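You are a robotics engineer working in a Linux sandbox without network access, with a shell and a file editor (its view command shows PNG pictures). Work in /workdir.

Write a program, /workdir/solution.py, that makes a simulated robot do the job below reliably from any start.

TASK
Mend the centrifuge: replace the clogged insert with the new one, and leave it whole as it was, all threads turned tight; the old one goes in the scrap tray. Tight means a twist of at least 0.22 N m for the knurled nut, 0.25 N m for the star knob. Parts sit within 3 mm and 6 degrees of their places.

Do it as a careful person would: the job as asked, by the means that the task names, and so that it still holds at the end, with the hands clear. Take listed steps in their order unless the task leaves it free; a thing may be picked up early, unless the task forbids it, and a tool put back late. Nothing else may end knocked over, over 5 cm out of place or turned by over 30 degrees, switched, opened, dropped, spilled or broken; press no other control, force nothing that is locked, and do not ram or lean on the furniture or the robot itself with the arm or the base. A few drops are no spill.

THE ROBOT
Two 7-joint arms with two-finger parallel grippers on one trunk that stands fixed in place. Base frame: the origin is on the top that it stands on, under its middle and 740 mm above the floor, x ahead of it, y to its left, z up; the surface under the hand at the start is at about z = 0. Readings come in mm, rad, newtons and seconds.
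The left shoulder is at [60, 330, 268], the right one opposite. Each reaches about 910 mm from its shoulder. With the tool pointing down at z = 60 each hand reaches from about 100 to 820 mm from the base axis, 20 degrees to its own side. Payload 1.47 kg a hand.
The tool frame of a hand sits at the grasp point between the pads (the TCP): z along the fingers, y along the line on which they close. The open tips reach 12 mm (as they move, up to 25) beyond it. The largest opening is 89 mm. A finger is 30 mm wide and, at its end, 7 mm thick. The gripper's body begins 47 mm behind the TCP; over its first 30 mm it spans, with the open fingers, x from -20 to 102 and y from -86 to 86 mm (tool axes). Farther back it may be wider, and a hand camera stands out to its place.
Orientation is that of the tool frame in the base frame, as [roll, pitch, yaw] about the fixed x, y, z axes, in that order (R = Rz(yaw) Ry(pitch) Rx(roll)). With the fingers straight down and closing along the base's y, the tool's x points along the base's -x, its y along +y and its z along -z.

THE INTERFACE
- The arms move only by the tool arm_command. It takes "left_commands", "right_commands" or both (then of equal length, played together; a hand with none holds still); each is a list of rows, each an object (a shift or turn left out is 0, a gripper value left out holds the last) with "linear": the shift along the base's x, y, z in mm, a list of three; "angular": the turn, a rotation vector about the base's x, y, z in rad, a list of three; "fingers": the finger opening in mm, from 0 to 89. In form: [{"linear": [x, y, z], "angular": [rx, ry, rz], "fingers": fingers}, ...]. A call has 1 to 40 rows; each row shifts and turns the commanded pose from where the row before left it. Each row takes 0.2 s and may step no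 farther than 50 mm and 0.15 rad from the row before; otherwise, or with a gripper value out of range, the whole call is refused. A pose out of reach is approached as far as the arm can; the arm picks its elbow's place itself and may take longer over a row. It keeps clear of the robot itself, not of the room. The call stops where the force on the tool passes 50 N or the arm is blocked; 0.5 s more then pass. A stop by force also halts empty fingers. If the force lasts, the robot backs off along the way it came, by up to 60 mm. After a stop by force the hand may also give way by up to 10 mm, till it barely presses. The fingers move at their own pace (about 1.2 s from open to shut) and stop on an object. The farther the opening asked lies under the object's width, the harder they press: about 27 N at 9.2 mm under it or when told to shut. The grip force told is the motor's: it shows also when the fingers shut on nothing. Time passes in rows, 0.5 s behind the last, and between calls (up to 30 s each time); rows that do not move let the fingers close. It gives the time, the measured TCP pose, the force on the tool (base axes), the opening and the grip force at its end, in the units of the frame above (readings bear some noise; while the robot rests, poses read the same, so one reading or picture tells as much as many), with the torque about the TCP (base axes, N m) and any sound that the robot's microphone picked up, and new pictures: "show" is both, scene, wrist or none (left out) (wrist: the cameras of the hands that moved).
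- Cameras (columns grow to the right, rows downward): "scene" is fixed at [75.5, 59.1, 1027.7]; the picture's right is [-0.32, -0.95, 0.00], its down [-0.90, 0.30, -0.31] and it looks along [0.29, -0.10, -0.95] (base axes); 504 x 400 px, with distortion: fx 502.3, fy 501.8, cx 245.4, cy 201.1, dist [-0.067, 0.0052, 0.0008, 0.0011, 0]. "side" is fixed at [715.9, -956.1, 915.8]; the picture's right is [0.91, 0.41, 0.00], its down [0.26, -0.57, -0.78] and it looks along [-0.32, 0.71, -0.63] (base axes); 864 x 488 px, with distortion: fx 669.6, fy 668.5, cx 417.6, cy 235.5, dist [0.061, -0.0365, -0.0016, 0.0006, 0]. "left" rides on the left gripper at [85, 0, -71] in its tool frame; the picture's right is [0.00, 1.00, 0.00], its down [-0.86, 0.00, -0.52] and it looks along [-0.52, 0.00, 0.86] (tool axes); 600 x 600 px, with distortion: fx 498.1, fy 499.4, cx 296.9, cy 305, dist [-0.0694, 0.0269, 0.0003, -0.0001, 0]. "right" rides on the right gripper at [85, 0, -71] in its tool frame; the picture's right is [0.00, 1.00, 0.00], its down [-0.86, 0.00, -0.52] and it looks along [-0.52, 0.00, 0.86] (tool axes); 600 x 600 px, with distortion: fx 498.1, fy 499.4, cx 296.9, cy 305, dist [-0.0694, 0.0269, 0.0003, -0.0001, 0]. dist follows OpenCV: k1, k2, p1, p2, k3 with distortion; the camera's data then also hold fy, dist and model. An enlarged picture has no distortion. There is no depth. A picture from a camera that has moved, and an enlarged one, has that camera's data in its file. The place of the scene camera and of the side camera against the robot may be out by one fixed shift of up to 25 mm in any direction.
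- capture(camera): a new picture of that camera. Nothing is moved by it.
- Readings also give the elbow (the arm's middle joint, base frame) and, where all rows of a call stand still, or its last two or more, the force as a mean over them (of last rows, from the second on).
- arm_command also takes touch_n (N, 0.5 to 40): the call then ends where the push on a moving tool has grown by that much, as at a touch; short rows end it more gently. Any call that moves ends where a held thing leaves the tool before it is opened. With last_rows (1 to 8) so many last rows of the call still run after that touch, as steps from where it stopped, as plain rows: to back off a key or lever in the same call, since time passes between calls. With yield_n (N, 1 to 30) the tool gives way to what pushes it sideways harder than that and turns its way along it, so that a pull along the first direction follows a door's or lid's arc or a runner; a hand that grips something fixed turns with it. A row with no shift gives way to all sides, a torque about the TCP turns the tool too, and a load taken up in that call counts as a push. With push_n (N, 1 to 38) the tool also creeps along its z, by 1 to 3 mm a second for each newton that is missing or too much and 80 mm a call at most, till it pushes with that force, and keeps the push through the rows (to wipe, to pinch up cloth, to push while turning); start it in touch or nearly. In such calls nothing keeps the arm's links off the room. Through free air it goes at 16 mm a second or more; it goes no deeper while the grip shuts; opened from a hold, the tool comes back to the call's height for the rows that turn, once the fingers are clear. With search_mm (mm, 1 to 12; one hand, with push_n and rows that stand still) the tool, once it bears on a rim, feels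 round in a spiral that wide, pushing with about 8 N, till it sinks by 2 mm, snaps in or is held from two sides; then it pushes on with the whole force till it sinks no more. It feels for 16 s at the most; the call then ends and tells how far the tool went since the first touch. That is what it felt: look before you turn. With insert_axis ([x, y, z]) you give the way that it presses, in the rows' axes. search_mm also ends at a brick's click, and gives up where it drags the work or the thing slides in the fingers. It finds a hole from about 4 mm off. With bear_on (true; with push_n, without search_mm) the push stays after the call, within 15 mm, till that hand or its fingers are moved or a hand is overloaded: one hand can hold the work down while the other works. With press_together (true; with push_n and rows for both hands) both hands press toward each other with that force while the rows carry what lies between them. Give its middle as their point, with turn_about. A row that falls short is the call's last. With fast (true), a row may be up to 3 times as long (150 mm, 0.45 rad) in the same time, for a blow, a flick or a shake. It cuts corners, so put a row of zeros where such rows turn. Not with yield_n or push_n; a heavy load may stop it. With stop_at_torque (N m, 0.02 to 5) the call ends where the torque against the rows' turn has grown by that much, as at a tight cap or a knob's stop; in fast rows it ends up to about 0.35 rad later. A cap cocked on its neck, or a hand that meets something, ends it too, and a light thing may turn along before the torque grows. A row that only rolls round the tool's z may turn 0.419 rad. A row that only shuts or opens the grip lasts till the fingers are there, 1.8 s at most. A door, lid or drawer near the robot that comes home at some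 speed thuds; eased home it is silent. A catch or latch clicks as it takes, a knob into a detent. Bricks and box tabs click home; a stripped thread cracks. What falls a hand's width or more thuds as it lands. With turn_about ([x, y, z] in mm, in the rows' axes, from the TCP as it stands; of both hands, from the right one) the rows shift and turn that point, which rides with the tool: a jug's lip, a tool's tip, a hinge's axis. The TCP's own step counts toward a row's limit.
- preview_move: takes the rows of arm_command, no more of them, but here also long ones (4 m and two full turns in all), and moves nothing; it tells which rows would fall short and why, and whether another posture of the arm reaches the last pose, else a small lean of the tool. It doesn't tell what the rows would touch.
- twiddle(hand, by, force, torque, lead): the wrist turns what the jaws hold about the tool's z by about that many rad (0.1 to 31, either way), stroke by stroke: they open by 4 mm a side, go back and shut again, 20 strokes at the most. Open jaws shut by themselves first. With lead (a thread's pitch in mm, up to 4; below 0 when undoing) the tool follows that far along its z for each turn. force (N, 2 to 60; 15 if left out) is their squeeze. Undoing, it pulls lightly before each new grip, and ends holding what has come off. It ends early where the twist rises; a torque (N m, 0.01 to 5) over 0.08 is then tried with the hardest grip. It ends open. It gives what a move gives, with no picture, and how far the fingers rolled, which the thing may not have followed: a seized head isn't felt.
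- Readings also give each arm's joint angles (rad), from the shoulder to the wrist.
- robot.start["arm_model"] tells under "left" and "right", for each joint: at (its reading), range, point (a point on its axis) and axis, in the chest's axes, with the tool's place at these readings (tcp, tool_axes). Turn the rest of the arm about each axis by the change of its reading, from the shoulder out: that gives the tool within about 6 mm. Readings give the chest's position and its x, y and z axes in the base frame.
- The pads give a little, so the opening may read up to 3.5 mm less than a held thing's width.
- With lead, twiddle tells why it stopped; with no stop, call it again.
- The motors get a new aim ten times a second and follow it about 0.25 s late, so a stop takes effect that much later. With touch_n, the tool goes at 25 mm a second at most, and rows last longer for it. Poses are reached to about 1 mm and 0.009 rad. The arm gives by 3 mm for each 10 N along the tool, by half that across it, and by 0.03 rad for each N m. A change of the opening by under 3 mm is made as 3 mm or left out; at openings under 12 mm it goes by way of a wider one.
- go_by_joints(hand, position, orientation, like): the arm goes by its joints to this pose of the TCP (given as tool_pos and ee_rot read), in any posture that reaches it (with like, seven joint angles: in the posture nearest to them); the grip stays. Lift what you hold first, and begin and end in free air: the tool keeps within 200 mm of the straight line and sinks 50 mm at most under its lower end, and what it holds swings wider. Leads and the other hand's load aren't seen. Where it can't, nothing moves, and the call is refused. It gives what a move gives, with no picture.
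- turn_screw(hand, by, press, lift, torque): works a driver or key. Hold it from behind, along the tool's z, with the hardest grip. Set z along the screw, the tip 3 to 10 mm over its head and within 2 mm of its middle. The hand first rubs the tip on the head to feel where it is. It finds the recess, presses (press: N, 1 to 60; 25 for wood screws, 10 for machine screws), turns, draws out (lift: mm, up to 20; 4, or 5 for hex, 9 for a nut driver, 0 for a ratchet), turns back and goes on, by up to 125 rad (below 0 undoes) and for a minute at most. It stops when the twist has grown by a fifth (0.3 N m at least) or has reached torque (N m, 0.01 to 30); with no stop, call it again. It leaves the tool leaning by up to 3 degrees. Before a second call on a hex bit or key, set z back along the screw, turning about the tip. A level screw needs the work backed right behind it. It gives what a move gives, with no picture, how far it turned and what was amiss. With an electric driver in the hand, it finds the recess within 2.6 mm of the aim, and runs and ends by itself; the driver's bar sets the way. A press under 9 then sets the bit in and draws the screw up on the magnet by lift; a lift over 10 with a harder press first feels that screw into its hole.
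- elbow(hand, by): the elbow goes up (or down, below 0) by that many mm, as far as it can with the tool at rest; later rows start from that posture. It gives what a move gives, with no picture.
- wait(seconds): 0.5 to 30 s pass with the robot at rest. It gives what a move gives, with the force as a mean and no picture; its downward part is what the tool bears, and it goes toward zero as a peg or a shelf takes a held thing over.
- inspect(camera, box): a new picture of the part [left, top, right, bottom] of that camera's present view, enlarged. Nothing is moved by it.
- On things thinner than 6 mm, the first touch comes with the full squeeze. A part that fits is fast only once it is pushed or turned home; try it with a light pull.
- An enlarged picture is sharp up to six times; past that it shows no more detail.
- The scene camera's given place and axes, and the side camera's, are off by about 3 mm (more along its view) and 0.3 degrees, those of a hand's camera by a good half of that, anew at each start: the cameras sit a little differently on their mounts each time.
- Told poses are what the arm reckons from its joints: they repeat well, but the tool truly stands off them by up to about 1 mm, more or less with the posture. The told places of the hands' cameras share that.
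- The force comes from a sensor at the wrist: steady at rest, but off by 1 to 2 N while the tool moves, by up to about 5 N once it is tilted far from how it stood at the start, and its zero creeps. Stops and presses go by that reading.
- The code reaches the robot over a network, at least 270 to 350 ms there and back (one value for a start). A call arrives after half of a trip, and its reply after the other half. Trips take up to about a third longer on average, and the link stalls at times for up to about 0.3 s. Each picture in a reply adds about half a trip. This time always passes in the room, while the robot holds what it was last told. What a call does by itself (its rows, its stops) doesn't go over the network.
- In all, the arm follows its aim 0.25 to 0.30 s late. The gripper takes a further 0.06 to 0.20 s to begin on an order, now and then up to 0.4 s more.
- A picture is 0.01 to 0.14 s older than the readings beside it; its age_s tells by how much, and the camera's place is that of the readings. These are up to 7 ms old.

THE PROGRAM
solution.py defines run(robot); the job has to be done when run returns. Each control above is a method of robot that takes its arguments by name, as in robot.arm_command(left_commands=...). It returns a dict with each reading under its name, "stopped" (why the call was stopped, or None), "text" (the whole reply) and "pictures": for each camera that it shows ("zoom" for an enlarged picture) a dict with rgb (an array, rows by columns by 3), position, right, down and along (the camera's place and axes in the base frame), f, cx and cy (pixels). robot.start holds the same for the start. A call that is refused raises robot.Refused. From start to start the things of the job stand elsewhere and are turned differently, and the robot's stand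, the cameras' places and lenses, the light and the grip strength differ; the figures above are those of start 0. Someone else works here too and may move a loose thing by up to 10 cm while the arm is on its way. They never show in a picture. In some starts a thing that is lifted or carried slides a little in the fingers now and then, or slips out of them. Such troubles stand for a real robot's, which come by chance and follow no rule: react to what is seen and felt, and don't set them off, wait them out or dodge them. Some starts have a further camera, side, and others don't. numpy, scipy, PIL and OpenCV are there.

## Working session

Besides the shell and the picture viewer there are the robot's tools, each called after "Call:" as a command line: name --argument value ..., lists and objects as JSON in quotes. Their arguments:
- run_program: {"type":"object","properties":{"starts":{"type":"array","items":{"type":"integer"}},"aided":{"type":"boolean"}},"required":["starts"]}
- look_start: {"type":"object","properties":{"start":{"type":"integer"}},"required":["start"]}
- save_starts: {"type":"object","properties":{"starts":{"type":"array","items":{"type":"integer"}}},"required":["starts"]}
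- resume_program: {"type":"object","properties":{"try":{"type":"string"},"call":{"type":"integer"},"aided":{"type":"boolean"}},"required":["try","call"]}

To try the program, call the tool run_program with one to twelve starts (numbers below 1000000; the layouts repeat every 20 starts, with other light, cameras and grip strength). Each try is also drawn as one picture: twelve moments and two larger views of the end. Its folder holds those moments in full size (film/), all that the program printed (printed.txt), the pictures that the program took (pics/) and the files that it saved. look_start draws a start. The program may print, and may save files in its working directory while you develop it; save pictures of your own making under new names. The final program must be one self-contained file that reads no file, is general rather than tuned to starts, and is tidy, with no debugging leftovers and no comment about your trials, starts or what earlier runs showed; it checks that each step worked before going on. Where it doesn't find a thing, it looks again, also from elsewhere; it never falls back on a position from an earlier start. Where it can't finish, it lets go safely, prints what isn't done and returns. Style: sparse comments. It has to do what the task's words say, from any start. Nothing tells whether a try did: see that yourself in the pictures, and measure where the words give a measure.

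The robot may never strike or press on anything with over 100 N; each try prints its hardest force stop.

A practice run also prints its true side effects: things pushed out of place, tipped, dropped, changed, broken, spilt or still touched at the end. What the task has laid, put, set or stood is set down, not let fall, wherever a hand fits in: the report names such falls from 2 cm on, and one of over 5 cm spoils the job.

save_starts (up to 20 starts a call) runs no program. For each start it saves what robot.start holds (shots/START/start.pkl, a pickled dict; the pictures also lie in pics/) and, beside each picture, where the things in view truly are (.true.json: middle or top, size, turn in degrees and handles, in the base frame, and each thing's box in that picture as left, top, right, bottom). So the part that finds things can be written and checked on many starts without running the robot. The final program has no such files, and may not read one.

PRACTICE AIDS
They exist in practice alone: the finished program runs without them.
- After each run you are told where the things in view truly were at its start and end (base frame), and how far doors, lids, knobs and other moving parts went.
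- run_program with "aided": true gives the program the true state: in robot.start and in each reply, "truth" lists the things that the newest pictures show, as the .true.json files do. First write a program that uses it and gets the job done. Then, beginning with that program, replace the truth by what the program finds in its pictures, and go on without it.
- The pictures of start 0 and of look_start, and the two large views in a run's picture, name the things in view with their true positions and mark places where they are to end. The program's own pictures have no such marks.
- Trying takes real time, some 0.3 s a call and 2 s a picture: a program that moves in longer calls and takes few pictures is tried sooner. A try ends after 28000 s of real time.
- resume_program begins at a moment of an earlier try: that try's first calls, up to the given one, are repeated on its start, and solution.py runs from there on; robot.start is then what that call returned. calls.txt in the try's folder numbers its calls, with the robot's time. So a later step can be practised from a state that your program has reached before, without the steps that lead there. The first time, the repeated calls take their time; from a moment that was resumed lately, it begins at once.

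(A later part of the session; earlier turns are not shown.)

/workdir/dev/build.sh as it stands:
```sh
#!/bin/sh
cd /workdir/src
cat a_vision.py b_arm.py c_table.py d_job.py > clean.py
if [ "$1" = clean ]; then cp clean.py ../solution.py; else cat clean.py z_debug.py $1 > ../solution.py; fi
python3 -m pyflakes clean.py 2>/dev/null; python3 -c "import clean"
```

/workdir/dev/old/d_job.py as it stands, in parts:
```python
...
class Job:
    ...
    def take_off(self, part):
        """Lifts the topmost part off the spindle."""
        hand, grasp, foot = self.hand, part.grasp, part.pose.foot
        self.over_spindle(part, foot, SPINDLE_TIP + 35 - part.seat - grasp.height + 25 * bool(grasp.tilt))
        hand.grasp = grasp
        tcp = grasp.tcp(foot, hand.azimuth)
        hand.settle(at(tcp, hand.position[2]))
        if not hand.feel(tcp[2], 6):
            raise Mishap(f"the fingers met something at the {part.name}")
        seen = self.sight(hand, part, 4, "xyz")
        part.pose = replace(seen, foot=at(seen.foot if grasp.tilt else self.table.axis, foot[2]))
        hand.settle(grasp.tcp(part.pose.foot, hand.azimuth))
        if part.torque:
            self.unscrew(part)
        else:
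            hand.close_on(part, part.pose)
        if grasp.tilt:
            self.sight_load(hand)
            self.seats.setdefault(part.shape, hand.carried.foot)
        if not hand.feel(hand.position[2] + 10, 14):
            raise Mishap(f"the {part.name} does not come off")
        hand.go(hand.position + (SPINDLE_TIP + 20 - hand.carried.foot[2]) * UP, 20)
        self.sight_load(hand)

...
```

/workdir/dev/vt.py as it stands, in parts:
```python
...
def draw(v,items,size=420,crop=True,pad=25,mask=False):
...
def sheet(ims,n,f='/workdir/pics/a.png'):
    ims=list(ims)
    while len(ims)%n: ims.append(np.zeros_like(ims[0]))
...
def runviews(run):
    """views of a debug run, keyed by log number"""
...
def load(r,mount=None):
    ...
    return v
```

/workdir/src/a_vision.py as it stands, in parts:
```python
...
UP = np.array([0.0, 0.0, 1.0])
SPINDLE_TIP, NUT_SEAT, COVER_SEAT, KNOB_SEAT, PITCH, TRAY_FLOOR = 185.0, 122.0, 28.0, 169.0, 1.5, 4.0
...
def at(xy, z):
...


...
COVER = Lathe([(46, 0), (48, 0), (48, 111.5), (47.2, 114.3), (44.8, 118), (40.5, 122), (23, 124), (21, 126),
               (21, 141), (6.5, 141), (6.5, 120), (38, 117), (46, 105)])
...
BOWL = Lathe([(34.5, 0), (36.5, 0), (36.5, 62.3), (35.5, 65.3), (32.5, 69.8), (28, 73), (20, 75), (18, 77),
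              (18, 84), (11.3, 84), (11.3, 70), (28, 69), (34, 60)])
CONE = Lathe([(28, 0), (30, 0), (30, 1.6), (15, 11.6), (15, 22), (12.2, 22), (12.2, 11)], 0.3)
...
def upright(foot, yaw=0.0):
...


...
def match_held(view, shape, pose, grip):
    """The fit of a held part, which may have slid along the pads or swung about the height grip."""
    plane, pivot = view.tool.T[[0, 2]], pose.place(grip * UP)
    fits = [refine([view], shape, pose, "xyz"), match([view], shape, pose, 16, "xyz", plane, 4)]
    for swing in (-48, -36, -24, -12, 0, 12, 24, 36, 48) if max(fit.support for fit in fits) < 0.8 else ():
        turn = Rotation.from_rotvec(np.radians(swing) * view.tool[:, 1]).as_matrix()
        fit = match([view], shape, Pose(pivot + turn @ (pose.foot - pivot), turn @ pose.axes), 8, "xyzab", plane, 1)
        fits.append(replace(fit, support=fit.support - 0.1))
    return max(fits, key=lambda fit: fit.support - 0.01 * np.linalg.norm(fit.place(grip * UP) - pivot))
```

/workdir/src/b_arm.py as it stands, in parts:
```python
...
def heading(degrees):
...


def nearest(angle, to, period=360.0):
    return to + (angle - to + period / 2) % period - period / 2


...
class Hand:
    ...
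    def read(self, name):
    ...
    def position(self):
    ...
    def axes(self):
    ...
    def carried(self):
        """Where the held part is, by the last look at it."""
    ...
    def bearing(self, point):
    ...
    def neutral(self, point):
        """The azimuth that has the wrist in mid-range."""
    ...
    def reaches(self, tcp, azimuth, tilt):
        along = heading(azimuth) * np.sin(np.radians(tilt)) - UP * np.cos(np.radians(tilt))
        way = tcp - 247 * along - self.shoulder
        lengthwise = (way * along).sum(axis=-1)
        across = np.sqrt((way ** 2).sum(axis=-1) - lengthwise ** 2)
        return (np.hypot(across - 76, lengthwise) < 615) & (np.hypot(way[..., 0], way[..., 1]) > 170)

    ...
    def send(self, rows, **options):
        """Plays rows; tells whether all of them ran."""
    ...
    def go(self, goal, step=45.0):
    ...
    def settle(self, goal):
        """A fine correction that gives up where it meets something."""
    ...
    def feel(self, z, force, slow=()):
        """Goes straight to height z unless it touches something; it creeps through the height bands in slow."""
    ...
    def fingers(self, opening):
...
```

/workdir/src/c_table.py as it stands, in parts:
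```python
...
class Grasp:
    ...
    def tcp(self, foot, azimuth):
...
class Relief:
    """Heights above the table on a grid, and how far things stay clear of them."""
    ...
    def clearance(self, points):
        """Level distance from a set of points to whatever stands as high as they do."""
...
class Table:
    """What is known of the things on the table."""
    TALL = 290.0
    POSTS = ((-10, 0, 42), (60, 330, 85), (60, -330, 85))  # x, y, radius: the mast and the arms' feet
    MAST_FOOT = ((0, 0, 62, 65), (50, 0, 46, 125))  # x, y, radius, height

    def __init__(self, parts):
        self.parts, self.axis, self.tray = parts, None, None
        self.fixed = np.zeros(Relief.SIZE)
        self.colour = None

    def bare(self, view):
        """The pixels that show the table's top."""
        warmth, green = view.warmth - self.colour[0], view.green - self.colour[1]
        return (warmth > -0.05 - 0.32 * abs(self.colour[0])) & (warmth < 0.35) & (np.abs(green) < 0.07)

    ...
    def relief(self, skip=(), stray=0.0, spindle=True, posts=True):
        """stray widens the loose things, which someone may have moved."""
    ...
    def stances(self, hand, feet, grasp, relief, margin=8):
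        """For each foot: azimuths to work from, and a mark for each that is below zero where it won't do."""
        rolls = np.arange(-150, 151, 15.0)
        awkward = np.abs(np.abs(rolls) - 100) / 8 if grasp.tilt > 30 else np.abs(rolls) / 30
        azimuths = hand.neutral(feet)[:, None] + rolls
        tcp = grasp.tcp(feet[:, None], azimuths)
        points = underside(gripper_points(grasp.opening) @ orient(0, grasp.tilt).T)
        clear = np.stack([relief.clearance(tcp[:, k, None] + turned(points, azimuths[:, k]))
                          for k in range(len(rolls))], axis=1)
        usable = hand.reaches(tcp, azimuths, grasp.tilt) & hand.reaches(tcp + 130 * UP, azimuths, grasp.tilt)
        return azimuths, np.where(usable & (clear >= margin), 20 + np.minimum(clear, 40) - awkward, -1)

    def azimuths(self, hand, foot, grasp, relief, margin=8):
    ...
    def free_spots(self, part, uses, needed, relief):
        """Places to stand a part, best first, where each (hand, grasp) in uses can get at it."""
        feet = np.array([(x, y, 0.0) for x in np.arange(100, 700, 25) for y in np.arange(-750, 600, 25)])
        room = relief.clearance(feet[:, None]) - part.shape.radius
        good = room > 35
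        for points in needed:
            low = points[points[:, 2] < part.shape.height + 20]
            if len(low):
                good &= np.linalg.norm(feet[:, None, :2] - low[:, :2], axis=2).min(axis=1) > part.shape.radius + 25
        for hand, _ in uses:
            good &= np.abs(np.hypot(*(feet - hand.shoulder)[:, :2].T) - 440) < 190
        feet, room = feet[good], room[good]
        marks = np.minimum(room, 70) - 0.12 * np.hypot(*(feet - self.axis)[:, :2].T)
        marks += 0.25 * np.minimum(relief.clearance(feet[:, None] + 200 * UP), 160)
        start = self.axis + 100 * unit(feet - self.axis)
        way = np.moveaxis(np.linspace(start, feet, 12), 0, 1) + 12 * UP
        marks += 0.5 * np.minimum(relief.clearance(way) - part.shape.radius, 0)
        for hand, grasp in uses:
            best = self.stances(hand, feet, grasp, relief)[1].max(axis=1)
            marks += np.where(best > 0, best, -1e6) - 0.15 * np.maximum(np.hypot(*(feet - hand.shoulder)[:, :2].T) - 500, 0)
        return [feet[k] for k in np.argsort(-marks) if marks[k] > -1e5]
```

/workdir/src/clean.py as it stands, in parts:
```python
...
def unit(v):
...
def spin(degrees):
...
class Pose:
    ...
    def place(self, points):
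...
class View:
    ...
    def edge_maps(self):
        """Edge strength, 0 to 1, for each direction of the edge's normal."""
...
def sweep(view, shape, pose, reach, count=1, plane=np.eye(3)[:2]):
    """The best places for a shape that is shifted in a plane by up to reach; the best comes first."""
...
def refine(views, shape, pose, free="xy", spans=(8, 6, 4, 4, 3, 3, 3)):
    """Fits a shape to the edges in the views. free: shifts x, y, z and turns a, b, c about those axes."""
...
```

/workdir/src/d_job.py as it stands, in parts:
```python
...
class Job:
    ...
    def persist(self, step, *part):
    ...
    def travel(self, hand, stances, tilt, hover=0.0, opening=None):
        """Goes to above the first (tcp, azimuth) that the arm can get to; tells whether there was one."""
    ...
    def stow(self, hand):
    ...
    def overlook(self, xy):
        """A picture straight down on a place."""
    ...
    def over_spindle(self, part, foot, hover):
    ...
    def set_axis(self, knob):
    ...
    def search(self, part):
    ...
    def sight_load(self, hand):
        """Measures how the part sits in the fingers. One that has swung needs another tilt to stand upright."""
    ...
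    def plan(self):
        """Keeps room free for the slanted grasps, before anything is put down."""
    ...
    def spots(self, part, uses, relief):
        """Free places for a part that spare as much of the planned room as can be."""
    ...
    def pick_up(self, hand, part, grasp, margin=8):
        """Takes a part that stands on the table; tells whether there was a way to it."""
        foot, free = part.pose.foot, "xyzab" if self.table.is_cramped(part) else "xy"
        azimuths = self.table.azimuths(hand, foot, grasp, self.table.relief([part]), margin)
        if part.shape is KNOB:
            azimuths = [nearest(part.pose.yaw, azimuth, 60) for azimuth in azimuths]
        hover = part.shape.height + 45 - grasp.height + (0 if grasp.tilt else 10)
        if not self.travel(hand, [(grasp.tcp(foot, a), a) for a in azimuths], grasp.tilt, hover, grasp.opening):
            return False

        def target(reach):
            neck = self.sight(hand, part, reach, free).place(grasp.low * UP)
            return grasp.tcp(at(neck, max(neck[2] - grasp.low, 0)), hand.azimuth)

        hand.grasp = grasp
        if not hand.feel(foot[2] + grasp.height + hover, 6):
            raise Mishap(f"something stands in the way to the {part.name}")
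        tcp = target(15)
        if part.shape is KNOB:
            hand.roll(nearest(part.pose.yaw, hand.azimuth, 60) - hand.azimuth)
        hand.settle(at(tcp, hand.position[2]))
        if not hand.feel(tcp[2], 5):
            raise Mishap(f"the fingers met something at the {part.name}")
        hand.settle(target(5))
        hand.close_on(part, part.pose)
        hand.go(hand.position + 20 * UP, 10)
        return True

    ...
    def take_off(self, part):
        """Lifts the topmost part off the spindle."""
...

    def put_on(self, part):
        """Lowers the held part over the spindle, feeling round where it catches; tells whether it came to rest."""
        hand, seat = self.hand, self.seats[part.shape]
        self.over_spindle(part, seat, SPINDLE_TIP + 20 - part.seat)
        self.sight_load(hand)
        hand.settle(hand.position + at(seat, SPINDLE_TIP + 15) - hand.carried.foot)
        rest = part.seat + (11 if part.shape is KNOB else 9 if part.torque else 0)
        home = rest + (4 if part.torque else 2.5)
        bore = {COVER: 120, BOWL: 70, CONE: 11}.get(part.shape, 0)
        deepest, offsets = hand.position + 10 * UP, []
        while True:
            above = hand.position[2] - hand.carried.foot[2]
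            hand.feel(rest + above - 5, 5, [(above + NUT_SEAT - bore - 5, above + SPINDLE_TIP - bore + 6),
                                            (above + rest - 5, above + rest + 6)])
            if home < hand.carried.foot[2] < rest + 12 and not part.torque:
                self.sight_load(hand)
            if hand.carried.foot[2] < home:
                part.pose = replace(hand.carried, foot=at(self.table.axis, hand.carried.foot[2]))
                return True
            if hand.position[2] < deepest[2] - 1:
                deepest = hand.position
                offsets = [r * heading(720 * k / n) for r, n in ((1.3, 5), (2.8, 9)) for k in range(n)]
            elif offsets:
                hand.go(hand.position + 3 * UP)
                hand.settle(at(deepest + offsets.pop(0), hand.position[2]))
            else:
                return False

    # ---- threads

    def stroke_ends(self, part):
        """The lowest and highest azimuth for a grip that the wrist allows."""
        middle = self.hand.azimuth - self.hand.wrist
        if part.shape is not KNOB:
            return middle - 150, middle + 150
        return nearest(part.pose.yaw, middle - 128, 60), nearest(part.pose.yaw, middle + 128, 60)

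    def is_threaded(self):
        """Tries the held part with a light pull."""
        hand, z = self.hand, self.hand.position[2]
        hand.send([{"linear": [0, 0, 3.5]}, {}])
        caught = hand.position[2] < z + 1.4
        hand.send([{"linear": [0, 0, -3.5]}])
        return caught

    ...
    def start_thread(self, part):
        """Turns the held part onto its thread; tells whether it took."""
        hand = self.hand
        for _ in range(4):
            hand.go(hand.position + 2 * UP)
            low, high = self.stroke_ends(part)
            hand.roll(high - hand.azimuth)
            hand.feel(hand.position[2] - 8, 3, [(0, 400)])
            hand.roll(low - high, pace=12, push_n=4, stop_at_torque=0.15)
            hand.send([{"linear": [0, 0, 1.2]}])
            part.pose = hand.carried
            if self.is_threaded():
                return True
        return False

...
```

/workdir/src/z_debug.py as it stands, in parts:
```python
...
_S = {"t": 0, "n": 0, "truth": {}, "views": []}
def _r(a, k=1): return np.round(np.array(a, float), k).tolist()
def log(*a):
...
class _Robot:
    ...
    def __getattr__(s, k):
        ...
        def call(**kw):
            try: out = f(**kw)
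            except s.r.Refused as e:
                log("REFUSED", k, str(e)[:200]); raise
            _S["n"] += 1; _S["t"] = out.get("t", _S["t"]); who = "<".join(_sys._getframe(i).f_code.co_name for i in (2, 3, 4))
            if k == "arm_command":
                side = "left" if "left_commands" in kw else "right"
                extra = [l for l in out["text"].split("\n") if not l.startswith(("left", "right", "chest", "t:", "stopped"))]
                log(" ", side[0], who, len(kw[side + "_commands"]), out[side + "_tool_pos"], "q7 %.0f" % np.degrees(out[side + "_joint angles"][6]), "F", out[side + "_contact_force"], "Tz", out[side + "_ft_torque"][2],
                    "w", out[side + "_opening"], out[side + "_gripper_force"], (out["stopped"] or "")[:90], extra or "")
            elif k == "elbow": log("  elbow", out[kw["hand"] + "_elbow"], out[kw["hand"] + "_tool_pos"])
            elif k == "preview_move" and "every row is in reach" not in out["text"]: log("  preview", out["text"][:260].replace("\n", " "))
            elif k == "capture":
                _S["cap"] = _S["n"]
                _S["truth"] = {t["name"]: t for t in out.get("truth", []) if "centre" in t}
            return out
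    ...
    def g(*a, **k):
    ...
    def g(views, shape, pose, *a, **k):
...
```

```bash
cd /workdir; cat dev/t9.py | head -50; python3 - <<'EOF'
import re,glob
for name,seat in (("new insert",40),("separator cone",85),("rotor cover",38),("thrust collar",135),("outer cover",28)):
    out=[]
    for f in sorted(glob.glob('runs/01[69]_start*/log.txt')):
        cur=False
        for l in open(f):
            if '> put_on '+name in l: cur=True; z=None; foot=None
            if not cur: continue
            m=re.search(r'send<\S+ \d+ \[.*?, .*?, (.*?)\]',l)
            if m: z=float(m[1])
            m=re.search(r'sight_load \w+ P\(\[.*?, .*?, (.*?)\]',l)
            if m and foot is None: foot=z-float(m[1])
            if '< put_on = True' in l: out.append(round(z-foot-seat,1)); cur=False
            if '! put_on' in l or '< put_on = False' in l: cur=False
    print(name,min(out),sorted(out)[-3:])
EOF
```

```text
from vt import *
import time,pickle
class Fake:
    Refused=Exception
ims=[]
for run in sys.argv[1:]:
    s=int(run.split('start')[1])%20
    if run.startswith('011'):
        m=np.zeros(3); vs=[view(f,89,m) for f in sorted(glob.glob('/workdir/runs/%s/pics/*_right.png'%run))[1:4]]
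    else:
        d,V=runviews(run); vs=[load(V[n]) for n in sorted(V)[:4]]
    r=Fake(); r.start=pickle.load(open('/workdir/shots/%d/start.pkl'%s,'rb')); j=Job(r); t=time.time(); T=j.table
    knobs=[j.find_knob(v) for v in vs]; knob=max(knobs,key=lambda p:p.support); j.set_axis(knob)
    T.tray=j.find_tray(vs); j.new.pose=j.find_upright(vs,j.new,0.72)
    above=min(vs,key=lambda v:gap(v.eye,T.axis)); t=time.time(); plate=match([T.blanked(above,[])],PLATE,upright(T.axis),5); tp=time.time()-t
    T.chart(vs,plate)
    print(run,'plate %.0f %.2f %.1fs'%(plate.yaw,plate.support,tp),(plate.foot-T.axis).round(1),end=' ')
    t=time.time(); j.plan()
    for p in j.stack:
        rel=T.relief([p]); sp=j.spots(p,[(j.hand,p.grasp)],rel); p.pose=upright(sp[0]); print(len(sp),end=' ')
    print('%.1fs'%(time.time()-t),[len(r) for r in j.rooms.values()])
    h=T.relief().heights; im=cv2.applyColorMap(np.uint8(np.clip(h,0,300)**0.5*14.5),cv2.COLORMAP_BONE)
    for k,rs in enumerate(j.rooms.values()):
        for n in rs[:1]:
            i,jj=Relief.cells(n[n[:,2]<160]); im[i,jj]=[(255,0,0),(0,255,0),(0,128,255),(255,255,0)][k%4]
    im=cv2.resize(im[30:200,40:320][::-1,::-1],None,fx=1.6,fy=1.6,interpolation=0); cv2.putText(im,run,(5,262),0,0.5,(255,255,0)); ims.append(im)
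sheet(ims,3)
new insert -0.1 [1.0, 1.1, 1.3]
separator cone -0.1 [1.5, 1.5, 2.8]
rotor cover -1.0 [0.4, 0.6, 0.8]
thrust collar -0.9 [0.2, 0.5, 0.7]
outer cover -0.5 [0.8, 0.9, 5.0]
```

```bash
cd /workdir; cat > dev/ed.py <<'EOF'
A, B, C, D, Z = ["/workdir/src/" + f for f in ("a_vision.py", "b_arm.py", "c_table.py", "d_job.py", "z_debug.py")]
def sub(path, old, new):
    s = open(path).read(); assert s.count(old) == 1, (path, old, s.count(old)); open(path, "w").write(s.replace(old, new))
def between(path, a, b, new):
    s = open(path).read(); i = s.index(a); j = s.index(b, i + 1); open(path, "w").write(s[:i] + new + s[j:])
EOF
python3 - <<'EOF'
import sys; sys.path.insert(0,'dev')
from ed import *
sub(A, '''        fits.append(replace(fit, support=fit.support - 0.1))
''', '''        if fit.axes[:, 2] @ pose.axes[:, 2] < np.cos(np.radians(6)):
            fits.append(replace(fit, support=fit.support - 0.1))
''')
between(D, "    def put_on(", "    # ---- threads", '''    def put_on(self, part):
        """Lowers the held part over the spindle, feeling round where it catches; tells whether it came to rest."""
        hand, seat = self.hand, self.seats[part.shape]
        self.over_spindle(part, seat, SPINDLE_TIP + 20 - part.seat)
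        self.sight_load(hand)
        hand.settle(hand.position + at(seat, SPINDLE_TIP + 15) - hand.carried.foot)
        rest = part.seat + 10 * bool(part.torque)
        bore = {COVER: 120, BOWL: 70, CONE: 11}.get(part.shape, 0)
        deepest, offsets = hand.position + 10 * UP, []
        while True:
            above = hand.position[2] - hand.carried.foot[2]
            hand.feel(rest + above - 5, 5, [(above + NUT_SEAT - bore - 5, above + SPINDLE_TIP - bore + 6),
                                            (above + rest - 5, above + rest + 6)])
            deeper = hand.position[2] < deepest[2] - 1
            if deeper and rest + 2.2 < hand.carried.foot[2] < rest + 12:
                self.sight_load(hand)
            if hand.carried.foot[2] < rest + (2.2 if deeper or offsets else 5):
                part.pose = replace(hand.carried, foot=at(self.table.axis, hand.carried.foot[2]))
                return True
            if deeper:
                deepest = hand.position
                offsets = [r * heading(720 * k / n) for r, n in ((1.3, 5), (2.8, 9)) for k in range(n)]
            elif offsets:
                hand.go(hand.position + 3 * UP)
                hand.settle(at(deepest + offsets.pop(0), hand.position[2]))
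            else:
                return False

''')
sub(D, '''        hand.send([{"linear": [0, 0, -3.5]}])
        return caught''', '''        if caught:
            hand.send([{"linear": [0, 0, -3.5]}])
        return caught''')
sub(D, '''            hand.feel(hand.position[2] - 8, 3, [(0, 400)])''', '''            hand.feel(hand.position[2] - 12, 3, [(0, 400)])''')
sub(D, '''        if not self.travel(hand, [(grasp.tcp(foot, a), a) for a in azimuths], grasp.tilt, hover, grasp.opening):
''', '''        if not self.travel(hand, [(grasp.tcp(foot, a), a) for a in azimuths], grasp.tilt, hover, grasp.opening):
            self.table.shunned.append(foot)
''')
sub(C, '''        self.colour = None
''', '''        self.colour, self.shunned = None, []
''')
sub(C, '''        for hand, _ in uses:
            good &=''', '''        for foot in self.shunned:
            good &= np.linalg.norm(feet - foot, axis=1) > 60
        for hand, _ in uses:
            good &=''')
sub(C, '''            best = self.stances(hand, feet, grasp, relief)[1].max(axis=1)
            marks += np.where(best > 0, best, -1e6) - 0.15 * np.maximum(np.hypot(*(feet - hand.shoulder)[:, :2].T) - 500, 0)
''', '''            stances = self.stances(hand, feet, grasp, relief)[1]
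            marks += np.where(stances.max(axis=1) > 0, stances.max(axis=1), -1e6) + 5 * np.minimum((stances > 0).sum(axis=1), 5)
            marks -= 0.25 * np.maximum(np.hypot(*(feet - hand.shoulder)[:, :2].T) - 500, 0)
''')
sub(C, '''        return azimuths, np.where(usable &''', '''        if grasp.tilt:
            wrist = tcp - 247 * pointing(azimuths, grasp.tilt)
            inward, things = heading(hand.bearing(wrist) + 180), Relief(relief.heights * (relief.heights <= self.TALL))
            for back, drop, radius in self.FOREARM:
                usable &= things.clearance((wrist + back * inward - drop * UP)[..., None, :]) > radius
        return azimuths, np.where(usable &''')
sub(C, '''x, y, radius, height

''', '''x, y, radius, height
    FOREARM = ((70, 55, 72), (140, 20, 85))  # how far behind and below the wrist it may be, and how wide

''')
sub(B, '''def nearest(angle''', '''def pointing(azimuth, tilt):
    return heading(azimuth) * np.sin(np.radians(tilt)) - UP * np.cos(np.radians(tilt))


def nearest(angle''')
sub(B, '''        along = heading(azimuth) * np.sin(np.radians(tilt)) - UP * np.cos(np.radians(tilt))
''', '''        along = pointing(azimuth, tilt)
''')
sub(Z, '''"q7 %.0f" % np.degrees(out[side + "_joint angles"][6]),''', '''"q7 %.0f" % np.degrees(out[side + "_joint angles"][6]), *(["el", out[side + "_elbow"]] if "travel" in who else []),''')
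EOF
dev/build.sh; cat > dev/t13.py <<'EOF'
from vt import *
import pickle,time
class Fake: Refused=Exception
done=set()
for run in sorted(glob.glob('/workdir/runs/01[69]_start*'))[::-1]+sorted(glob.glob('/workdir/runs/01[345]_start*')):
    s=int(run.split('start')[1])%20
    if s in done or not os.path.exists(run+'/dump.pkl'): continue
    done.add(s); d=pickle.load(open(run+'/dump.pkl','rb'))
    r=Fake(); r.start=pickle.load(open('/workdir/shots/%d/start.pkl'%s,'rb')); j=Job(r); T=j.table
    T.fixed=d['fixed'].astype(float); j.set_axis(upright(d['axis']))
    th={}
    for f in glob.glob('/workdir/shots/%d/pics/*.true.json'%s)+glob.glob('/workdir/shots/%d/*.true.json'%s):
        x=json.load(open(f))
        for t in (x if isinstance(x,list) else x['things']):
            if 'centre' in t: th[t['name']]=t
    j.new.pose=upright(at(th['new insert']['centre'],0))
    out=[]
    for fa in ((),Table.FOREARM):
        T.FOREARM=fa
        rel=T.relief(j.stack+[j.old],spindle=False)
        out.append((len(T.azimuths(j.hand,j.old.pose.foot,j.old.grasp,rel)),len(T.azimuths(j.hand,j.cone.pose.foot,j.cone.grasp,rel)),len(T.azimuths(j.hand,j.new.pose.foot,j.new.grasp,T.relief(j.parts)))))
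    print(s,*out,end=' | ')
EOF
cd dev; python3 t13.py
```

```text
18 (11, 9, 0) (11, 9, 0) | 17 (11, 11, 0) (11, 11, 0) | 16 (10, 10, 1) (10, 10, 1) | 14 (10, 14, 3) (10, 14, 3) | 11 (18, 18, 7) (18, 18, 6) | 6 (12, 9, 1) (12, 9, 0) | 5 (16, 15, 3) (16, 15, 2) | 4 (10, 10, 3) (10, 10, 3) | 3 (8, 6, 0) (8, 6, 0) | 2 (11, 12, 0) (11, 12, 0) | 1 (16, 15, 5) (16, 15, 4) | 0 (11, 15, 8) (11, 15, 8) | 19 (13, 11, 1) (13, 11, 1) | 15 (15, 16, 8) (15, 16, 6) | 13 (13, 13, 4) (13, 13, 2) | 12 (12, 12, 5) (12, 12, 4) | 9 (16, 16, 4) (16, 16, 3) | 8 (14, 16, 12) (14, 16, 12) | 7 (17, 17, 7) (17, 17, 6) | 10 (10, 10, 3) (10, 10, 1) | 
```

```bash
cd /workdir; for f in runs/01[2-9]_start*/log.txt; do grep -B1 "^[0-9]* #[0-9]* ! [a-z_]* the .* slipped" $f | awk -v f=$f '/send</{l=$0} /slipped/{if(l!=""){split(f,a,"/"); print a[2], $(NF-6),$(NF-5), substr(l,1,75); l=""}}'; done | cut -c1-150; cd dev; python3 - <<'EOF'
exec(open('t13.py').read().split("    out=[]")[0].replace("[::-1]+sorted","[:0]+['/workdir/runs/019_start41']+0*sorted"))
for fa in ((),Table.FOREARM):
    T.FOREARM=fa; print(np.round(T.azimuths(j.hand,j.new.pose.foot,j.new.grasp,T.relief(j.parts))))
EOF
```

```text
013_start0 outer cover 862 #387   r send<follow<go 4 [625.3, -274.5, 172.2] q7 2 F [-0.4, 0.3, 0.2
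013_start4 rotor cover 669 #303   r send<feel<put_on 31 [370.7, 150.7, 149.7] q7 4 F [-2.6, -3.1, 
013_start4 knurled nut 703 #324   r send<follow<travel 15 [378.5, 87.1, 229.8] q7 2 F [0.6, 0.2, 0
013_start5 knurled nut 356 #162   r send<follow<travel 39 [415.9, -283.7, 91.4] q7 -24 F [0.0, 0.0
016_start32 rotor cover 411 #182   r send<follow<go 9 [269.8, -150.1, 234.1] q7 -1 F [-0.3, 0.0, 0.
016_start36 rotor cover 637 #296   r send<follow<travel 19 [525.3, -273.7, 244.1] q7 -45 F [-0.6, 0
016_start39 knurled nut 647 #293   r send<follow<travel 23 [435.0, -178.5, 185.4] q7 3 F [1.2, -0.7
019_start42 star knob 188 #78   r send<follow<travel 31 [474.9, 0.0, 72.3] q7 5 F [-0.4, 0.4, -0.
019_start42 separator cone 601 #264   r send<follow<go 4 [375.5, -80.1, 60.2] q7 37 F [-0.5, -0.2, -0.
019_start44 outer cover 217 #95   r send<follow<go 10 [370.0, 151.1, 308.7] q7 8 F [-0.7, -0.8, 1.0
019_start56 rotor cover 409 #194   r send<follow<travel 14 [349.5, -125.3, 261.4] q7 15 F [0.4, 0.0
[-255. -195. -180. -165.   45.]
[-255. -180. -165.   45.]
```

```bash
cd /workdir/dev; cat > t14.py <<'EOF'
from vt import *
import time
def tumbled(shape, xy, lean, toward):
    axes = Rotation.from_euler("yz", [lean, toward], degrees=True).as_matrix()
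    lowest = (shape.section[:, 1] * axes[2, 2] - shape.section[:, 0] * np.sin(np.radians(lean))).min()
    return Pose(at(xy, -lowest) - at(axes[:, 2] * shape.height / 2, 0), axes)
d,V=runviews('019_start56'); ims=[]
for n in [k for k in sorted(V) if k>=200][:11]:
    v=load(V[n]); v.edge_maps(); t=time.time()
    G=[g for lean in (90,) for a in range(0,360,15) for g in sweep(v,BOWL,tumbled(BOWL,v.eye,lean,a),320)]
    t1=time.time()-t
    G=sorted(G,key=lambda g:-g.support)[:6]
    F=[refine([v],BOWL,g,"xyzab",(10,8,8,6,6,4,4,3,3,3)) for g in G]
    f=max(F,key=lambda f:f.support)
    print(n,'%.1fs'%t1,[round(g.support,2) for g in G[:3]],'fit %.2f'%f.support,f.place(42*UP).round(),'lean %.0f'%f.lean)
    ims.append(draw(v,[(BOWL,f)],size=220))
sheet(ims,6)
EOF
python3 t14.py
```

```text
200 24.7s [0.7, 0.66, 0.64] fit 0.65 [374. 141.  40.] lean 96
204 20.1s [0.65, 0.64, 0.63] fit 0.65 [510. 366.  56.] lean 94
208 20.5s [0.78, 0.71, 0.67] fit 0.81 [582. 151.  28.] lean 93
212 21.6s [0.72, 0.68, 0.55] fit 0.72 [ 247. -232.   37.] lean 88
217 22.4s [0.64, 0.6, 0.58] fit 0.75 [ 447. -663.   31.] lean 90
222 19.6s [0.67, 0.64, 0.6] fit 0.69 [ 227. -162.   34.] lean 88
226 21.8s [0.66, 0.66, 0.66] fit 0.67 [379. 152.  34.] lean 100
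230 26.2s [0.62, 0.59, 0.58] fit 0.66 [348. 103.  40.] lean 88
234 32.0s [0.61, 0.61, 0.6] fit 0.73 [ 828. -493.   35.] lean 84
238 32.8s [0.55, 0.54, 0.53] fit 0.74 [546. 289.  29.] lean 90
244 33.3s [0.54, 0.51, 0.49] fit 0.72 [ 285. -776.   44.] lean 95
```

View /workdir/pics/a.png

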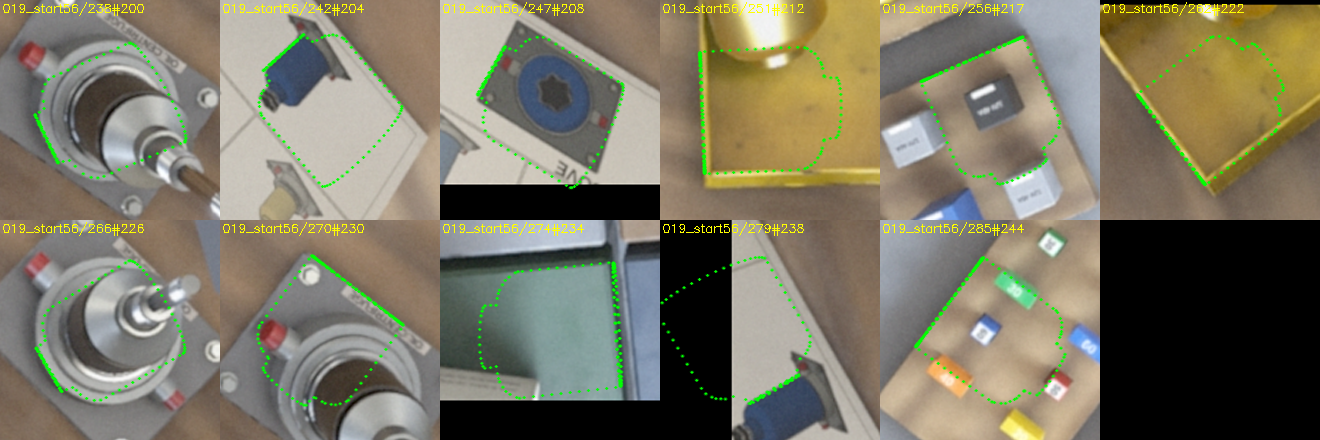

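```bash
cd /workdir; python3 - <<'EOF'
import pickle
d=pickle.load(open('runs/016_start27/dump.pkl','rb')); print(d['views'][12]['truth'])
EOF
cat > src/z_exp.py <<'EOF'


def _exp(self):
    hand, table = self.hand, self.table
    rng = np.random.default_rng(int(abs(hand.position).sum() * 10))
    self.stow(self.helper); self.persist(self.survey); self.plan()
    for k, part in enumerate(self.stack + [self.old]):
        self.persist(lambda p: hand.load or self.take_off(p), part)
        relief = table.relief([part]); grasp = hand.grasp
        spot = self.spots(part, [(hand, grasp)], relief)[0]
        mode = int(rng.integers(3))
        if mode == 1:
            spot = table.tray.place(np.array([75 + rng.uniform(-.8, .8) * part.shape.radius, rng.uniform(-50, 50), 0]) @ spin(90 * rng.integers(4)))
        azs = table.azimuths(hand, spot + 100 * UP, grasp, relief) + [hand.neutral(spot)]
        tilt = grasp.tilt if mode < 2 else (-40.0 if grasp.tilt else rng.choice([-50.0, 50.0]))
        if not self.travel(hand, [(grasp.tcp(spot + 130 * UP, a), a) for a in azs], tilt): log("no travel")
        hand.load = None
        v = unit(np.r_[rng.normal(size=2), 0]) * 25
        if mode == 0: hand.send([{"linear": (-v).tolist()}] * 2 + [{"linear": (1.8 * v).tolist(), "fingers": grasp.width + 12}] + [{"linear": (1.8 * v).tolist()}] * 2 + [{}] * 3)
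        else: hand.fingers(grasp.width + 12); hand.rest()
        part.pose = None
        log("DROP", part.name, mode)
        for xy in (spot, spot + [-70, 70, 0]):
            self.overlook(xy)
        t = [t for n, t in _S["truth"].items() if n == part.name]
        print(part.name, mode, t and (_r(t[0]["centre"], 0), _r(np.array(t[0]["centre"]) - spot, 0)))
        part.pose = upright(at(t[0]["centre"], 0)) if t else None
    for spot in self.SURVEY: self.overlook(spot)
Job.run = _exp
EOF
dev/build.sh z_exp.py
```

```text
{'new insert': {'name': 'new insert', 'centre': [182.0, 80.0, 27.0], 'size': [64.0, 64.0, 54.0], 'yaw': -126.0, 'tilt': 0, 'foot_top_z': [0.0, 54.0]}, 'rotor cover': {'name': 'rotor cover', 'centre': [320.0, -50.0, 80.0], 'size': [73.0, 73.0, 84.0], 'yaw': -90.0, 'tilt': 0, 'foot_top_z': [38.0, 122.0]}, 'outer cover': {'name': 'outer cover', 'centre': [175.0, -75.0, 71.0], 'size': [96.0, 96.0, 141.0], 'yaw': -72.0, 'tilt': 0, 'foot_top_z': [0.0, 141.0]}, 'star knob': {'name': 'star knob', 'centre': [350.0, -225.0, 11.0], 'size': [49.0, 43.0, 22.0], 'yaw': -100.0, 'tilt': 0, 'foot_top_z': [0.0, 22.0]}, 'scrap tray': {'name': 'scrap tray', 'centre': [225.0, -388.0, 15.0], 'size': [150.0, 150.0, 30.0], 'yaw': -114.0, 'tilt': 0, 'foot_top_z': [0.0, 30.0]}}
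```

Call:
run_program --starts '[0,1,5,7,8,12,15,17]' --aided true

```text
start 0: the program ran to its end; ended at 583 s after 290 calls; force stops 0; side effects: spin insert old was dropped, not set down; spin rotor was dropped, not set down; spin cover was dropped, not set down; spin nut was dropped, not set down; picture: runs/020_start0/film.png
truly, at the start (base frame, mm): new insert middle [356.0, 94.0, 27.0], turned 122.0 degrees; outer cover middle [370.0, -50.0, 99.0], turned -90.0 degrees; star knob middle [370.0, -50.0, 180.0], turned -90.0 degrees; scrap tray top [283.0, -279.0, 4.0], turned -51.0 degrees; leaflet middle [618.0, 104.0, 133.0], turned -73.0 degrees; scrap tray middle [283.0, -279.0, 15.0], turned -51.0 degrees
truly, at the end (base frame, mm): new insert middle [356.0, 94.0, 27.0], turned 122.0 degrees; separator cone middle [494.0, -196.0, 11.0], turned 13.0 degrees; rotor cover middle [795.0, -188.0, 37.0], turned -82.0 degrees; thrust collar middle [204.0, -105.0, 6.0], turned 166.0 degrees; outer cover middle [449.0, -352.0, 71.0], turned -135.0 degrees; knurled nut middle [190.0, 33.0, 7.0], turned 23.0 degrees; star knob middle [299.0, -276.0, 15.0], turned 136.0 degrees; clogged insert middle [217.0, -489.0, 27.0], turned 100.0 degrees; scrap tray top [288.0, -271.0, 4.0], turned -49.0 degrees
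star knob 1 ([299.0, -277.0, 15.0], [40.0, 78.0, 15.0])
the outer cover slipped out of the fingers; looking again
outer cover 0 ([449.0, -352.0, 71.0], [-26.0, 23.0, 71.0])
thrust collar 0 ([204.0, -105.0, 6.0], [4.0, -30.0, 6.0])
knurled nut 0 ([190.0, 33.0, 7.0], [-35.0, -42.0, 7.0])
rotor cover 2 ([795.0, -188.0, 37.0], [245.0, 37.0, 37.0])
separator cone 2 ([494.0, -196.0, 11.0], [-6.0, 4.0, 11.0])
clogged insert 0 ([217.0, -489.0, 27.0], [-108.0, -14.0, 27.0])
The centrifuge is mended.
t 582.6

start 1: the program ran to its end; ended at 561 s after 267 calls; force stops 0; side effects: spin insert old was dropped, not set down; spin rotor was dropped, not set down; spin cover was dropped, not set down; spin nut was dropped, not set down; spin sleeve was dropped, not set down; picture: runs/020_start1/film.png
truly, at the start (base frame, mm): new insert middle [207.0, 212.0, 27.0], turned -10.0 degrees; outer cover middle [370.0, 50.0, 99.0], turned -90.0 degrees; star knob middle [370.0, 50.0, 180.0], turned -90.0 degrees; scrap tray top [391.0, -257.0, 4.0], turned -90.0 degrees; leaflet middle [562.0, 333.0, 133.0], turned -81.0 degrees; scrap tray middle [391.0, -257.0, 15.0], turned -90.0 degrees
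truly, at the end (base frame, mm): new insert middle [207.0, 212.0, 27.0], turned -10.0 degrees; separator cone middle [358.0, -280.0, 22.0], turned -117.0 degrees; rotor cover middle [776.0, -278.0, 37.0], turned -139.0 degrees; thrust collar middle [151.0, -21.0, 6.0], turned -64.0 degrees; outer cover middle [531.0, -255.0, 48.0], turned -174.0 degrees; knurled nut middle [464.0, -299.0, 37.0], turned -24.0 degrees; star knob middle [442.0, -262.0, 20.0], turned 128.0 degrees; clogged insert middle [533.0, -67.0, 27.0], turned -97.0 degrees; scrap tray top [390.0, -256.0, 4.0], turned -89.0 degrees
star knob 1 ([442.0, -263.0, 20.0], [111.0, -48.0, 20.0])
outer cover 0 ([531.0, -255.0, 48.0], [-19.0, -155.0, 48.0])
thrust collar 0 ([151.0, -21.0, 6.0], [-74.0, 54.0, 6.0])
knurled nut 1 ([464.0, -299.0, 37.0], [-1.0, 0.0, 37.0])
rotor cover 0 []
separator cone 1 ([358.0, -280.0, 22.0], [-40.0, 69.0, 22.0])
clogged insert 0 ([533.0, -67.0, 27.0], [-17.0, -17.0, 27.0])
The centrifuge is mended.
t 560.0

start 5: the program ran to its end; ended at 554 s after 285 calls; force stops 0; side effects: spinner table carton was pushed out of place; picture: runs/020_start5/film.png
truly, at the start (base frame, mm): new insert middle [344.0, 223.0, 27.0], turned -112.0 degrees; outer cover middle [370.0, 50.0, 99.0], turned -90.0 degrees; star knob middle [370.0, 50.0, 180.0], turned -90.0 degrees; scrap tray top [275.0, -177.0, 4.0], turned -63.0 degrees
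truly, at the end (base frame, mm): new insert middle [344.0, 223.0, 27.0], turned -112.0 degrees; separator cone middle [211.0, 77.0, 11.0], turned -56.0 degrees; rotor cover middle [690.0, -297.0, 41.0], turned 5.0 degrees; thrust collar middle [436.0, -146.0, 6.0], turned -52.0 degrees; outer cover middle [521.0, -201.0, 71.0], turned -124.0 degrees; knurled nut middle [514.0, -1.0, 7.0], turned -28.0 degrees; star knob middle [346.0, -45.0, 11.0], turned 91.0 degrees; clogged insert middle [304.0, -168.0, 36.0], turned -147.0 degrees; scrap tray top [275.0, -178.0, 4.0], turned -63.0 degrees
star knob 0 ([346.0, -45.0, 11.0], [-104.0, 80.0, 11.0])
the outer cover slipped out of the fingers; looking again
outer cover 0 ([521.0, -201.0, 71.0], [21.0, -51.0, 71.0])
thrust collar 1 ([436.0, -146.0, 6.0], [74.0, 11.0, 6.0])
knurled nut 0 ([514.0, -1.0, 7.0], [-11.0, 49.0, 7.0])
rotor cover 0 ([690.0, -297.0, 41.0], [265.0, 53.0, 41.0])
separator cone 2 ([211.0, 77.0, 11.0], [36.0, -23.0, 11.0])
clogged insert 1 ([304.0, -168.0, 36.0], [-21.0, 44.0, 36.0])
The centrifuge is mended.
t 552.9

start 7: the program ran to its end; ended at 580 s after 291 calls; force stops 0; side effects: none; picture: runs/020_start7/film.png
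truly, at the start (base frame, mm): new insert middle [182.0, 80.0, 27.0], turned -126.0 degrees; outer cover middle [320.0, -50.0, 99.0], turned -90.0 degrees; star knob middle [320.0, -50.0, 180.0], turned -90.0 degrees; scrap tray top [225.0, -388.0, 4.0], turned -114.0 degrees; leaflet middle [531.0, 244.0, 133.0], turned -85.0 degrees
truly, at the end (base frame, mm): new insert middle [182.0, 80.0, 27.0], turned -126.0 degrees; rotor cover middle [320.0, -50.0, 80.0], turned -90.0 degrees; thrust collar middle [246.0, -68.0, 9.0], turned 1.0 degrees; outer cover middle [575.0, -617.0, 48.0], turned -114.0 degrees; knurled nut middle [320.0, -50.0, 138.0], turned 157.0 degrees; star knob middle [555.0, -213.0, 11.0], turned 92.0 degrees; scrap tray top [225.0, -387.0, 4.0], turned -114.0 degrees; rotor liner box middle [615.0, -465.0, 35.0], turned -72.0 degrees
star knob 0 ([555.0, -213.0, 11.0], [230.0, 12.0, 11.0])
the outer cover slipped out of the fingers; looking again
outer cover 1 ([575.0, -617.0, 48.0], [257.0, -176.0, 48.0])
thrust collar 2 ([246.0, -68.0, 9.0], [71.0, 32.0, 9.0])
knurled nut 1 ([320.0, -50.0, 138.0], [168.0, 327.0, 138.0])
the rotor cover does not come off; looking again
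Stopped: the rotor cover is lost. Not done: take off the star knob, take off the outer cover, take off the thrust collar, take off the knurled nut, take off the rotor cover, take off the separator cone, scrap the clogged insert, fit the new insert, fit the separator cone, fit the rotor cover, fit the knurled nut, fit the thrust collar, fit the outer cover, fit the star knob
t 580.2

start 8: the program ran to its end; ended at 506 s after 245 calls; force stops 0; side effects: spin knob was dropped, not set down; spin cover was dropped, not set down; spin sleeve was dropped, not set down; spin nut was dropped, not set down; spin rotor was dropped, not set down; picture: runs/020_start8/film.png
truly, at the start (base frame, mm): new insert middle [204.0, 110.0, 27.0], turned -2.0 degrees; outer cover middle [370.0, -100.0, 99.0], turned -90.0 degrees; star knob middle [370.0, -100.0, 180.0], turned -90.0 degrees; scrap tray top [218.0, -439.0, 4.0], turned -74.0 degrees; leaflet middle [568.0, 159.0, 133.0], turned -91.0 degrees
truly, at the end (base frame, mm): new insert middle [204.0, 110.0, 27.0], turned -2.0 degrees; separator cone middle [139.0, -181.0, 11.0], turned -77.0 degrees; rotor cover middle [409.0, -234.0, 37.0], turned 98.0 degrees; thrust collar middle [330.0, -285.0, 6.0], turned -107.0 degrees; outer cover middle [534.0, -175.0, 71.0], turned -116.0 degrees; knurled nut middle [373.0, -402.0, 7.0], turned -48.0 degrees; star knob middle [259.0, -311.0, 11.0], turned -134.0 degrees; clogged insert middle [370.0, -100.0, 67.0], turned -90.0 degrees; scrap tray top [218.0, -440.0, 4.0], turned -74.0 degrees; rotor liner box middle [660.0, -520.0, 35.0], turned -76.0 degrees
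star knob 2 ([259.0, -311.0, 11.0], [-116.0, -36.0, 11.0])
the outer cover slipped out of the fingers; looking again
outer cover 0 ([532.0, -180.0, 71.0], [-18.0, 45.0, 71.0])
thrust collar 0 ([330.0, -285.0, 6.0], [-45.0, -10.0, 6.0])
knurled nut 1 ([373.0, -402.0, 7.0], [78.0, 27.0, 7.0])
rotor cover 0 ([409.0, -234.0, 37.0], [-66.0, 91.0, 37.0])
Stopped: the separator cone slipped out of the fingers. Not done: take off the star knob, take off the outer cover, take off the thrust collar, take off the knurled nut, take off the rotor cover, take off the separator cone, scrap the clogged insert, fit the new insert, fit the separator cone, fit the rotor cover, fit the knurled nut, fit the thrust collar, fit the outer cover, fit the star knob
t 506.2

start 12: the program ran to its end; ended at 481 s after 232 calls; force stops 0; side effects: spin sleeve was dropped, not set down; spin cover was dropped, not set down; spin rotor was dropped, not set down; spin knob was dropped, not set down; picture: runs/020_start12/film.png
truly, at the start (base frame, mm): new insert middle [162.0, -13.0, 27.0], turned -5.0 degrees; outer cover middle [270.0, -150.0, 99.0], turned -90.0 degrees; star knob middle [270.0, -150.0, 180.0], turned -90.0 degrees; scrap tray top [201.0, -467.0, 4.0], turned -78.0 degrees; leaflet middle [544.0, -20.0, 133.0], turned -91.0 degrees; scrap tray middle [201.0, -467.0, 15.0], turned -78.0 degrees; rotor liner box middle [560.0, -570.0, 35.0], turned -76.0 degrees
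truly, at the end (base frame, mm): new insert middle [162.0, -13.0, 27.0], turned -5.0 degrees; separator cone middle [373.0, -178.0, 11.0], turned -134.0 degrees; rotor cover middle [420.0, -697.0, 37.0], turned -140.0 degrees; thrust collar middle [371.0, -357.0, 6.0], turned -109.0 degrees; outer cover middle [312.0, 221.0, 71.0], turned -58.0 degrees; knurled nut middle [381.0, -469.0, 7.0], turned -89.0 degrees; star knob middle [232.0, 11.0, 11.0], turned -57.0 degrees; clogged insert middle [270.0, -150.0, 67.0], turned -90.0 degrees; scrap tray top [196.0, -462.0, 4.0], turned -78.0 degrees; rotor liner box middle [560.0, -570.0, 35.0], turned -76.0 degrees
star knob 2 ([232.0, 11.0, 11.0], [-43.0, -89.0, 11.0])
outer cover 2 ([312.0, 221.0, 71.0], [37.0, 71.0, 71.0])
thrust collar 0 ([371.0, -357.0, 6.0], [21.0, 43.0, 6.0])
knurled nut 1 ([381.0, -469.0, 7.0], [92.0, 13.0, 7.0])
rotor cover 1 ([420.0, -697.0, 37.0], [159.0, -178.0, 37.0])
Stopped: the separator cone slipped out of the fingers. Not done: take off the star knob, take off the outer cover, take off the thrust collar, take off the knurled nut, take off the rotor cover, take off the separator cone, scrap the clogged insert, fit the new insert, fit the separator cone, fit the rotor cover, fit the knurled nut, fit the thrust collar, fit the outer cover, fit the star knob
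t 481.3

start 15: the program ran to its end; ended at 540 s after 267 calls; force stops 0; side effects: spin insert old was dropped, not set down; picture: runs/020_start15/film.png
truly, at the start (base frame, mm): new insert middle [218.0, 196.0, 27.0], turned -133.0 degrees; outer cover middle [370.0, 0.0, 99.0], turned -90.0 degrees; star knob middle [370.0, 0.0, 180.0], turned -90.0 degrees; scrap tray top [350.0, -363.0, 4.0], turned -99.0 degrees; scrap tray middle [350.0, -363.0, 15.0], turned -99.0 degrees; leaflet middle [610.0, 257.0, 133.0], turned -86.0 degrees
truly, at the end (base frame, mm): new insert middle [218.0, 196.0, 27.0], turned -133.0 degrees; separator cone middle [211.0, -50.0, 11.0], turned -77.0 degrees; rotor cover middle [655.0, -291.0, 42.0], turned -20.0 degrees; thrust collar middle [219.0, 66.0, 6.0], turned -79.0 degrees; outer cover middle [131.0, -201.0, 48.0], turned -142.0 degrees; knurled nut middle [236.0, -364.0, 7.0], turned -133.0 degrees; star knob middle [425.0, -94.0, 21.0], turned 21.0 degrees; clogged insert middle [310.0, -197.0, 30.0], turned -62.0 degrees; scrap tray top [356.0, -365.0, 4.0], turned -101.0 degrees; scrap tray middle [356.0, -365.0, 15.0], turned -101.0 degrees
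star knob 0 ([425.0, -94.0, 21.0], [0.0, 81.0, 21.0])
outer cover 1 ([131.0, -201.0, 48.0], [-269.0, 147.0, 48.0])
thrust collar 0 ([219.0, 66.0, 6.0], [-6.0, -9.0, 6.0])
knurled nut 1 ([236.0, -364.0, 7.0], [-43.0, 9.0, 7.0])
rotor cover 1 ([655.0, -291.0, 42.0], [217.0, 41.0, 42.0])
separator cone 0 ([211.0, -50.0, 11.0], [11.0, 0.0, 11.0])
clogged insert 0 ([310.0, -197.0, 30.0], [-65.0, 3.0, 30.0])
The centrifuge is mended.
t 538.8

start 17: the program ran to its end; ended at 405 s after 210 calls; force stops 0; side effects: none; picture: runs/020_start17/film.png
truly, at the start (base frame, mm): new insert middle [224.0, 156.0, 27.0], turned 114.0 degrees; outer cover middle [270.0, 0.0, 99.0], turned -90.0 degrees; star knob middle [270.0, 0.0, 180.0], turned -90.0 degrees; scrap tray top [270.0, -310.0, 4.0], turned -115.0 degrees; leaflet middle [532.0, 117.0, 133.0], turned -84.0 degrees; scrap tray middle [270.0, -310.0, 15.0], turned -115.0 degrees
truly, at the end (base frame, mm): new insert middle [224.0, 156.0, 27.0], turned 114.0 degrees; rotor cover middle [270.0, 0.0, 80.0], turned -90.0 degrees; thrust collar middle [258.0, -171.0, 6.0], turned -44.0 degrees; outer cover middle [356.0, 167.0, 48.0], turned -144.0 degrees; knurled nut middle [491.0, -215.0, 7.0], turned -178.0 degrees; star knob middle [542.0, -186.0, 11.0], turned -86.0 degrees; scrap tray top [270.0, -310.0, 4.0], turned -115.0 degrees
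star knob 2 ([542.0, -186.0, 11.0], [192.0, -11.0, 11.0])
outer cover 0 ([356.0, 167.0, 48.0], [56.0, -83.0, 48.0])
thrust collar 2 ([258.0, -171.0, 6.0], [-92.0, 4.0, 6.0])
knurled nut 2 ([491.0, -215.0, 7.0], [116.0, -40.0, 7.0])
there is no way to the spindle for the rotor cover; looking again
there is no way to the spindle for the rotor cover; looking again
there is no way to the spindle for the rotor cover; looking again
there is no way to the spindle for the rotor cover; looking again
there is no way to the spindle for the rotor cover; looking again
there is no way to the spindle for the rotor cover; looking again
there is no way to the spindle for the rotor cover; looking again
there is no way to the spindle for the rotor cover; looking again
there is no way to the spindle for the rotor cover; looking again
there is no way to the spindle for the rotor cover; looking again
Stopped: there is no way to the spindle for the rotor cover. Not done: take off the star knob, take off the outer cover, take off the thrust collar, take off the knurled nut, take off the rotor cover, take off the separator cone, scrap the clogged insert, fit the new insert, fit the separator cone, fit the rotor cover, fit the knurled nut, fit the thrust collar, fit the outer cover, fit the star knob
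t 403.8
```

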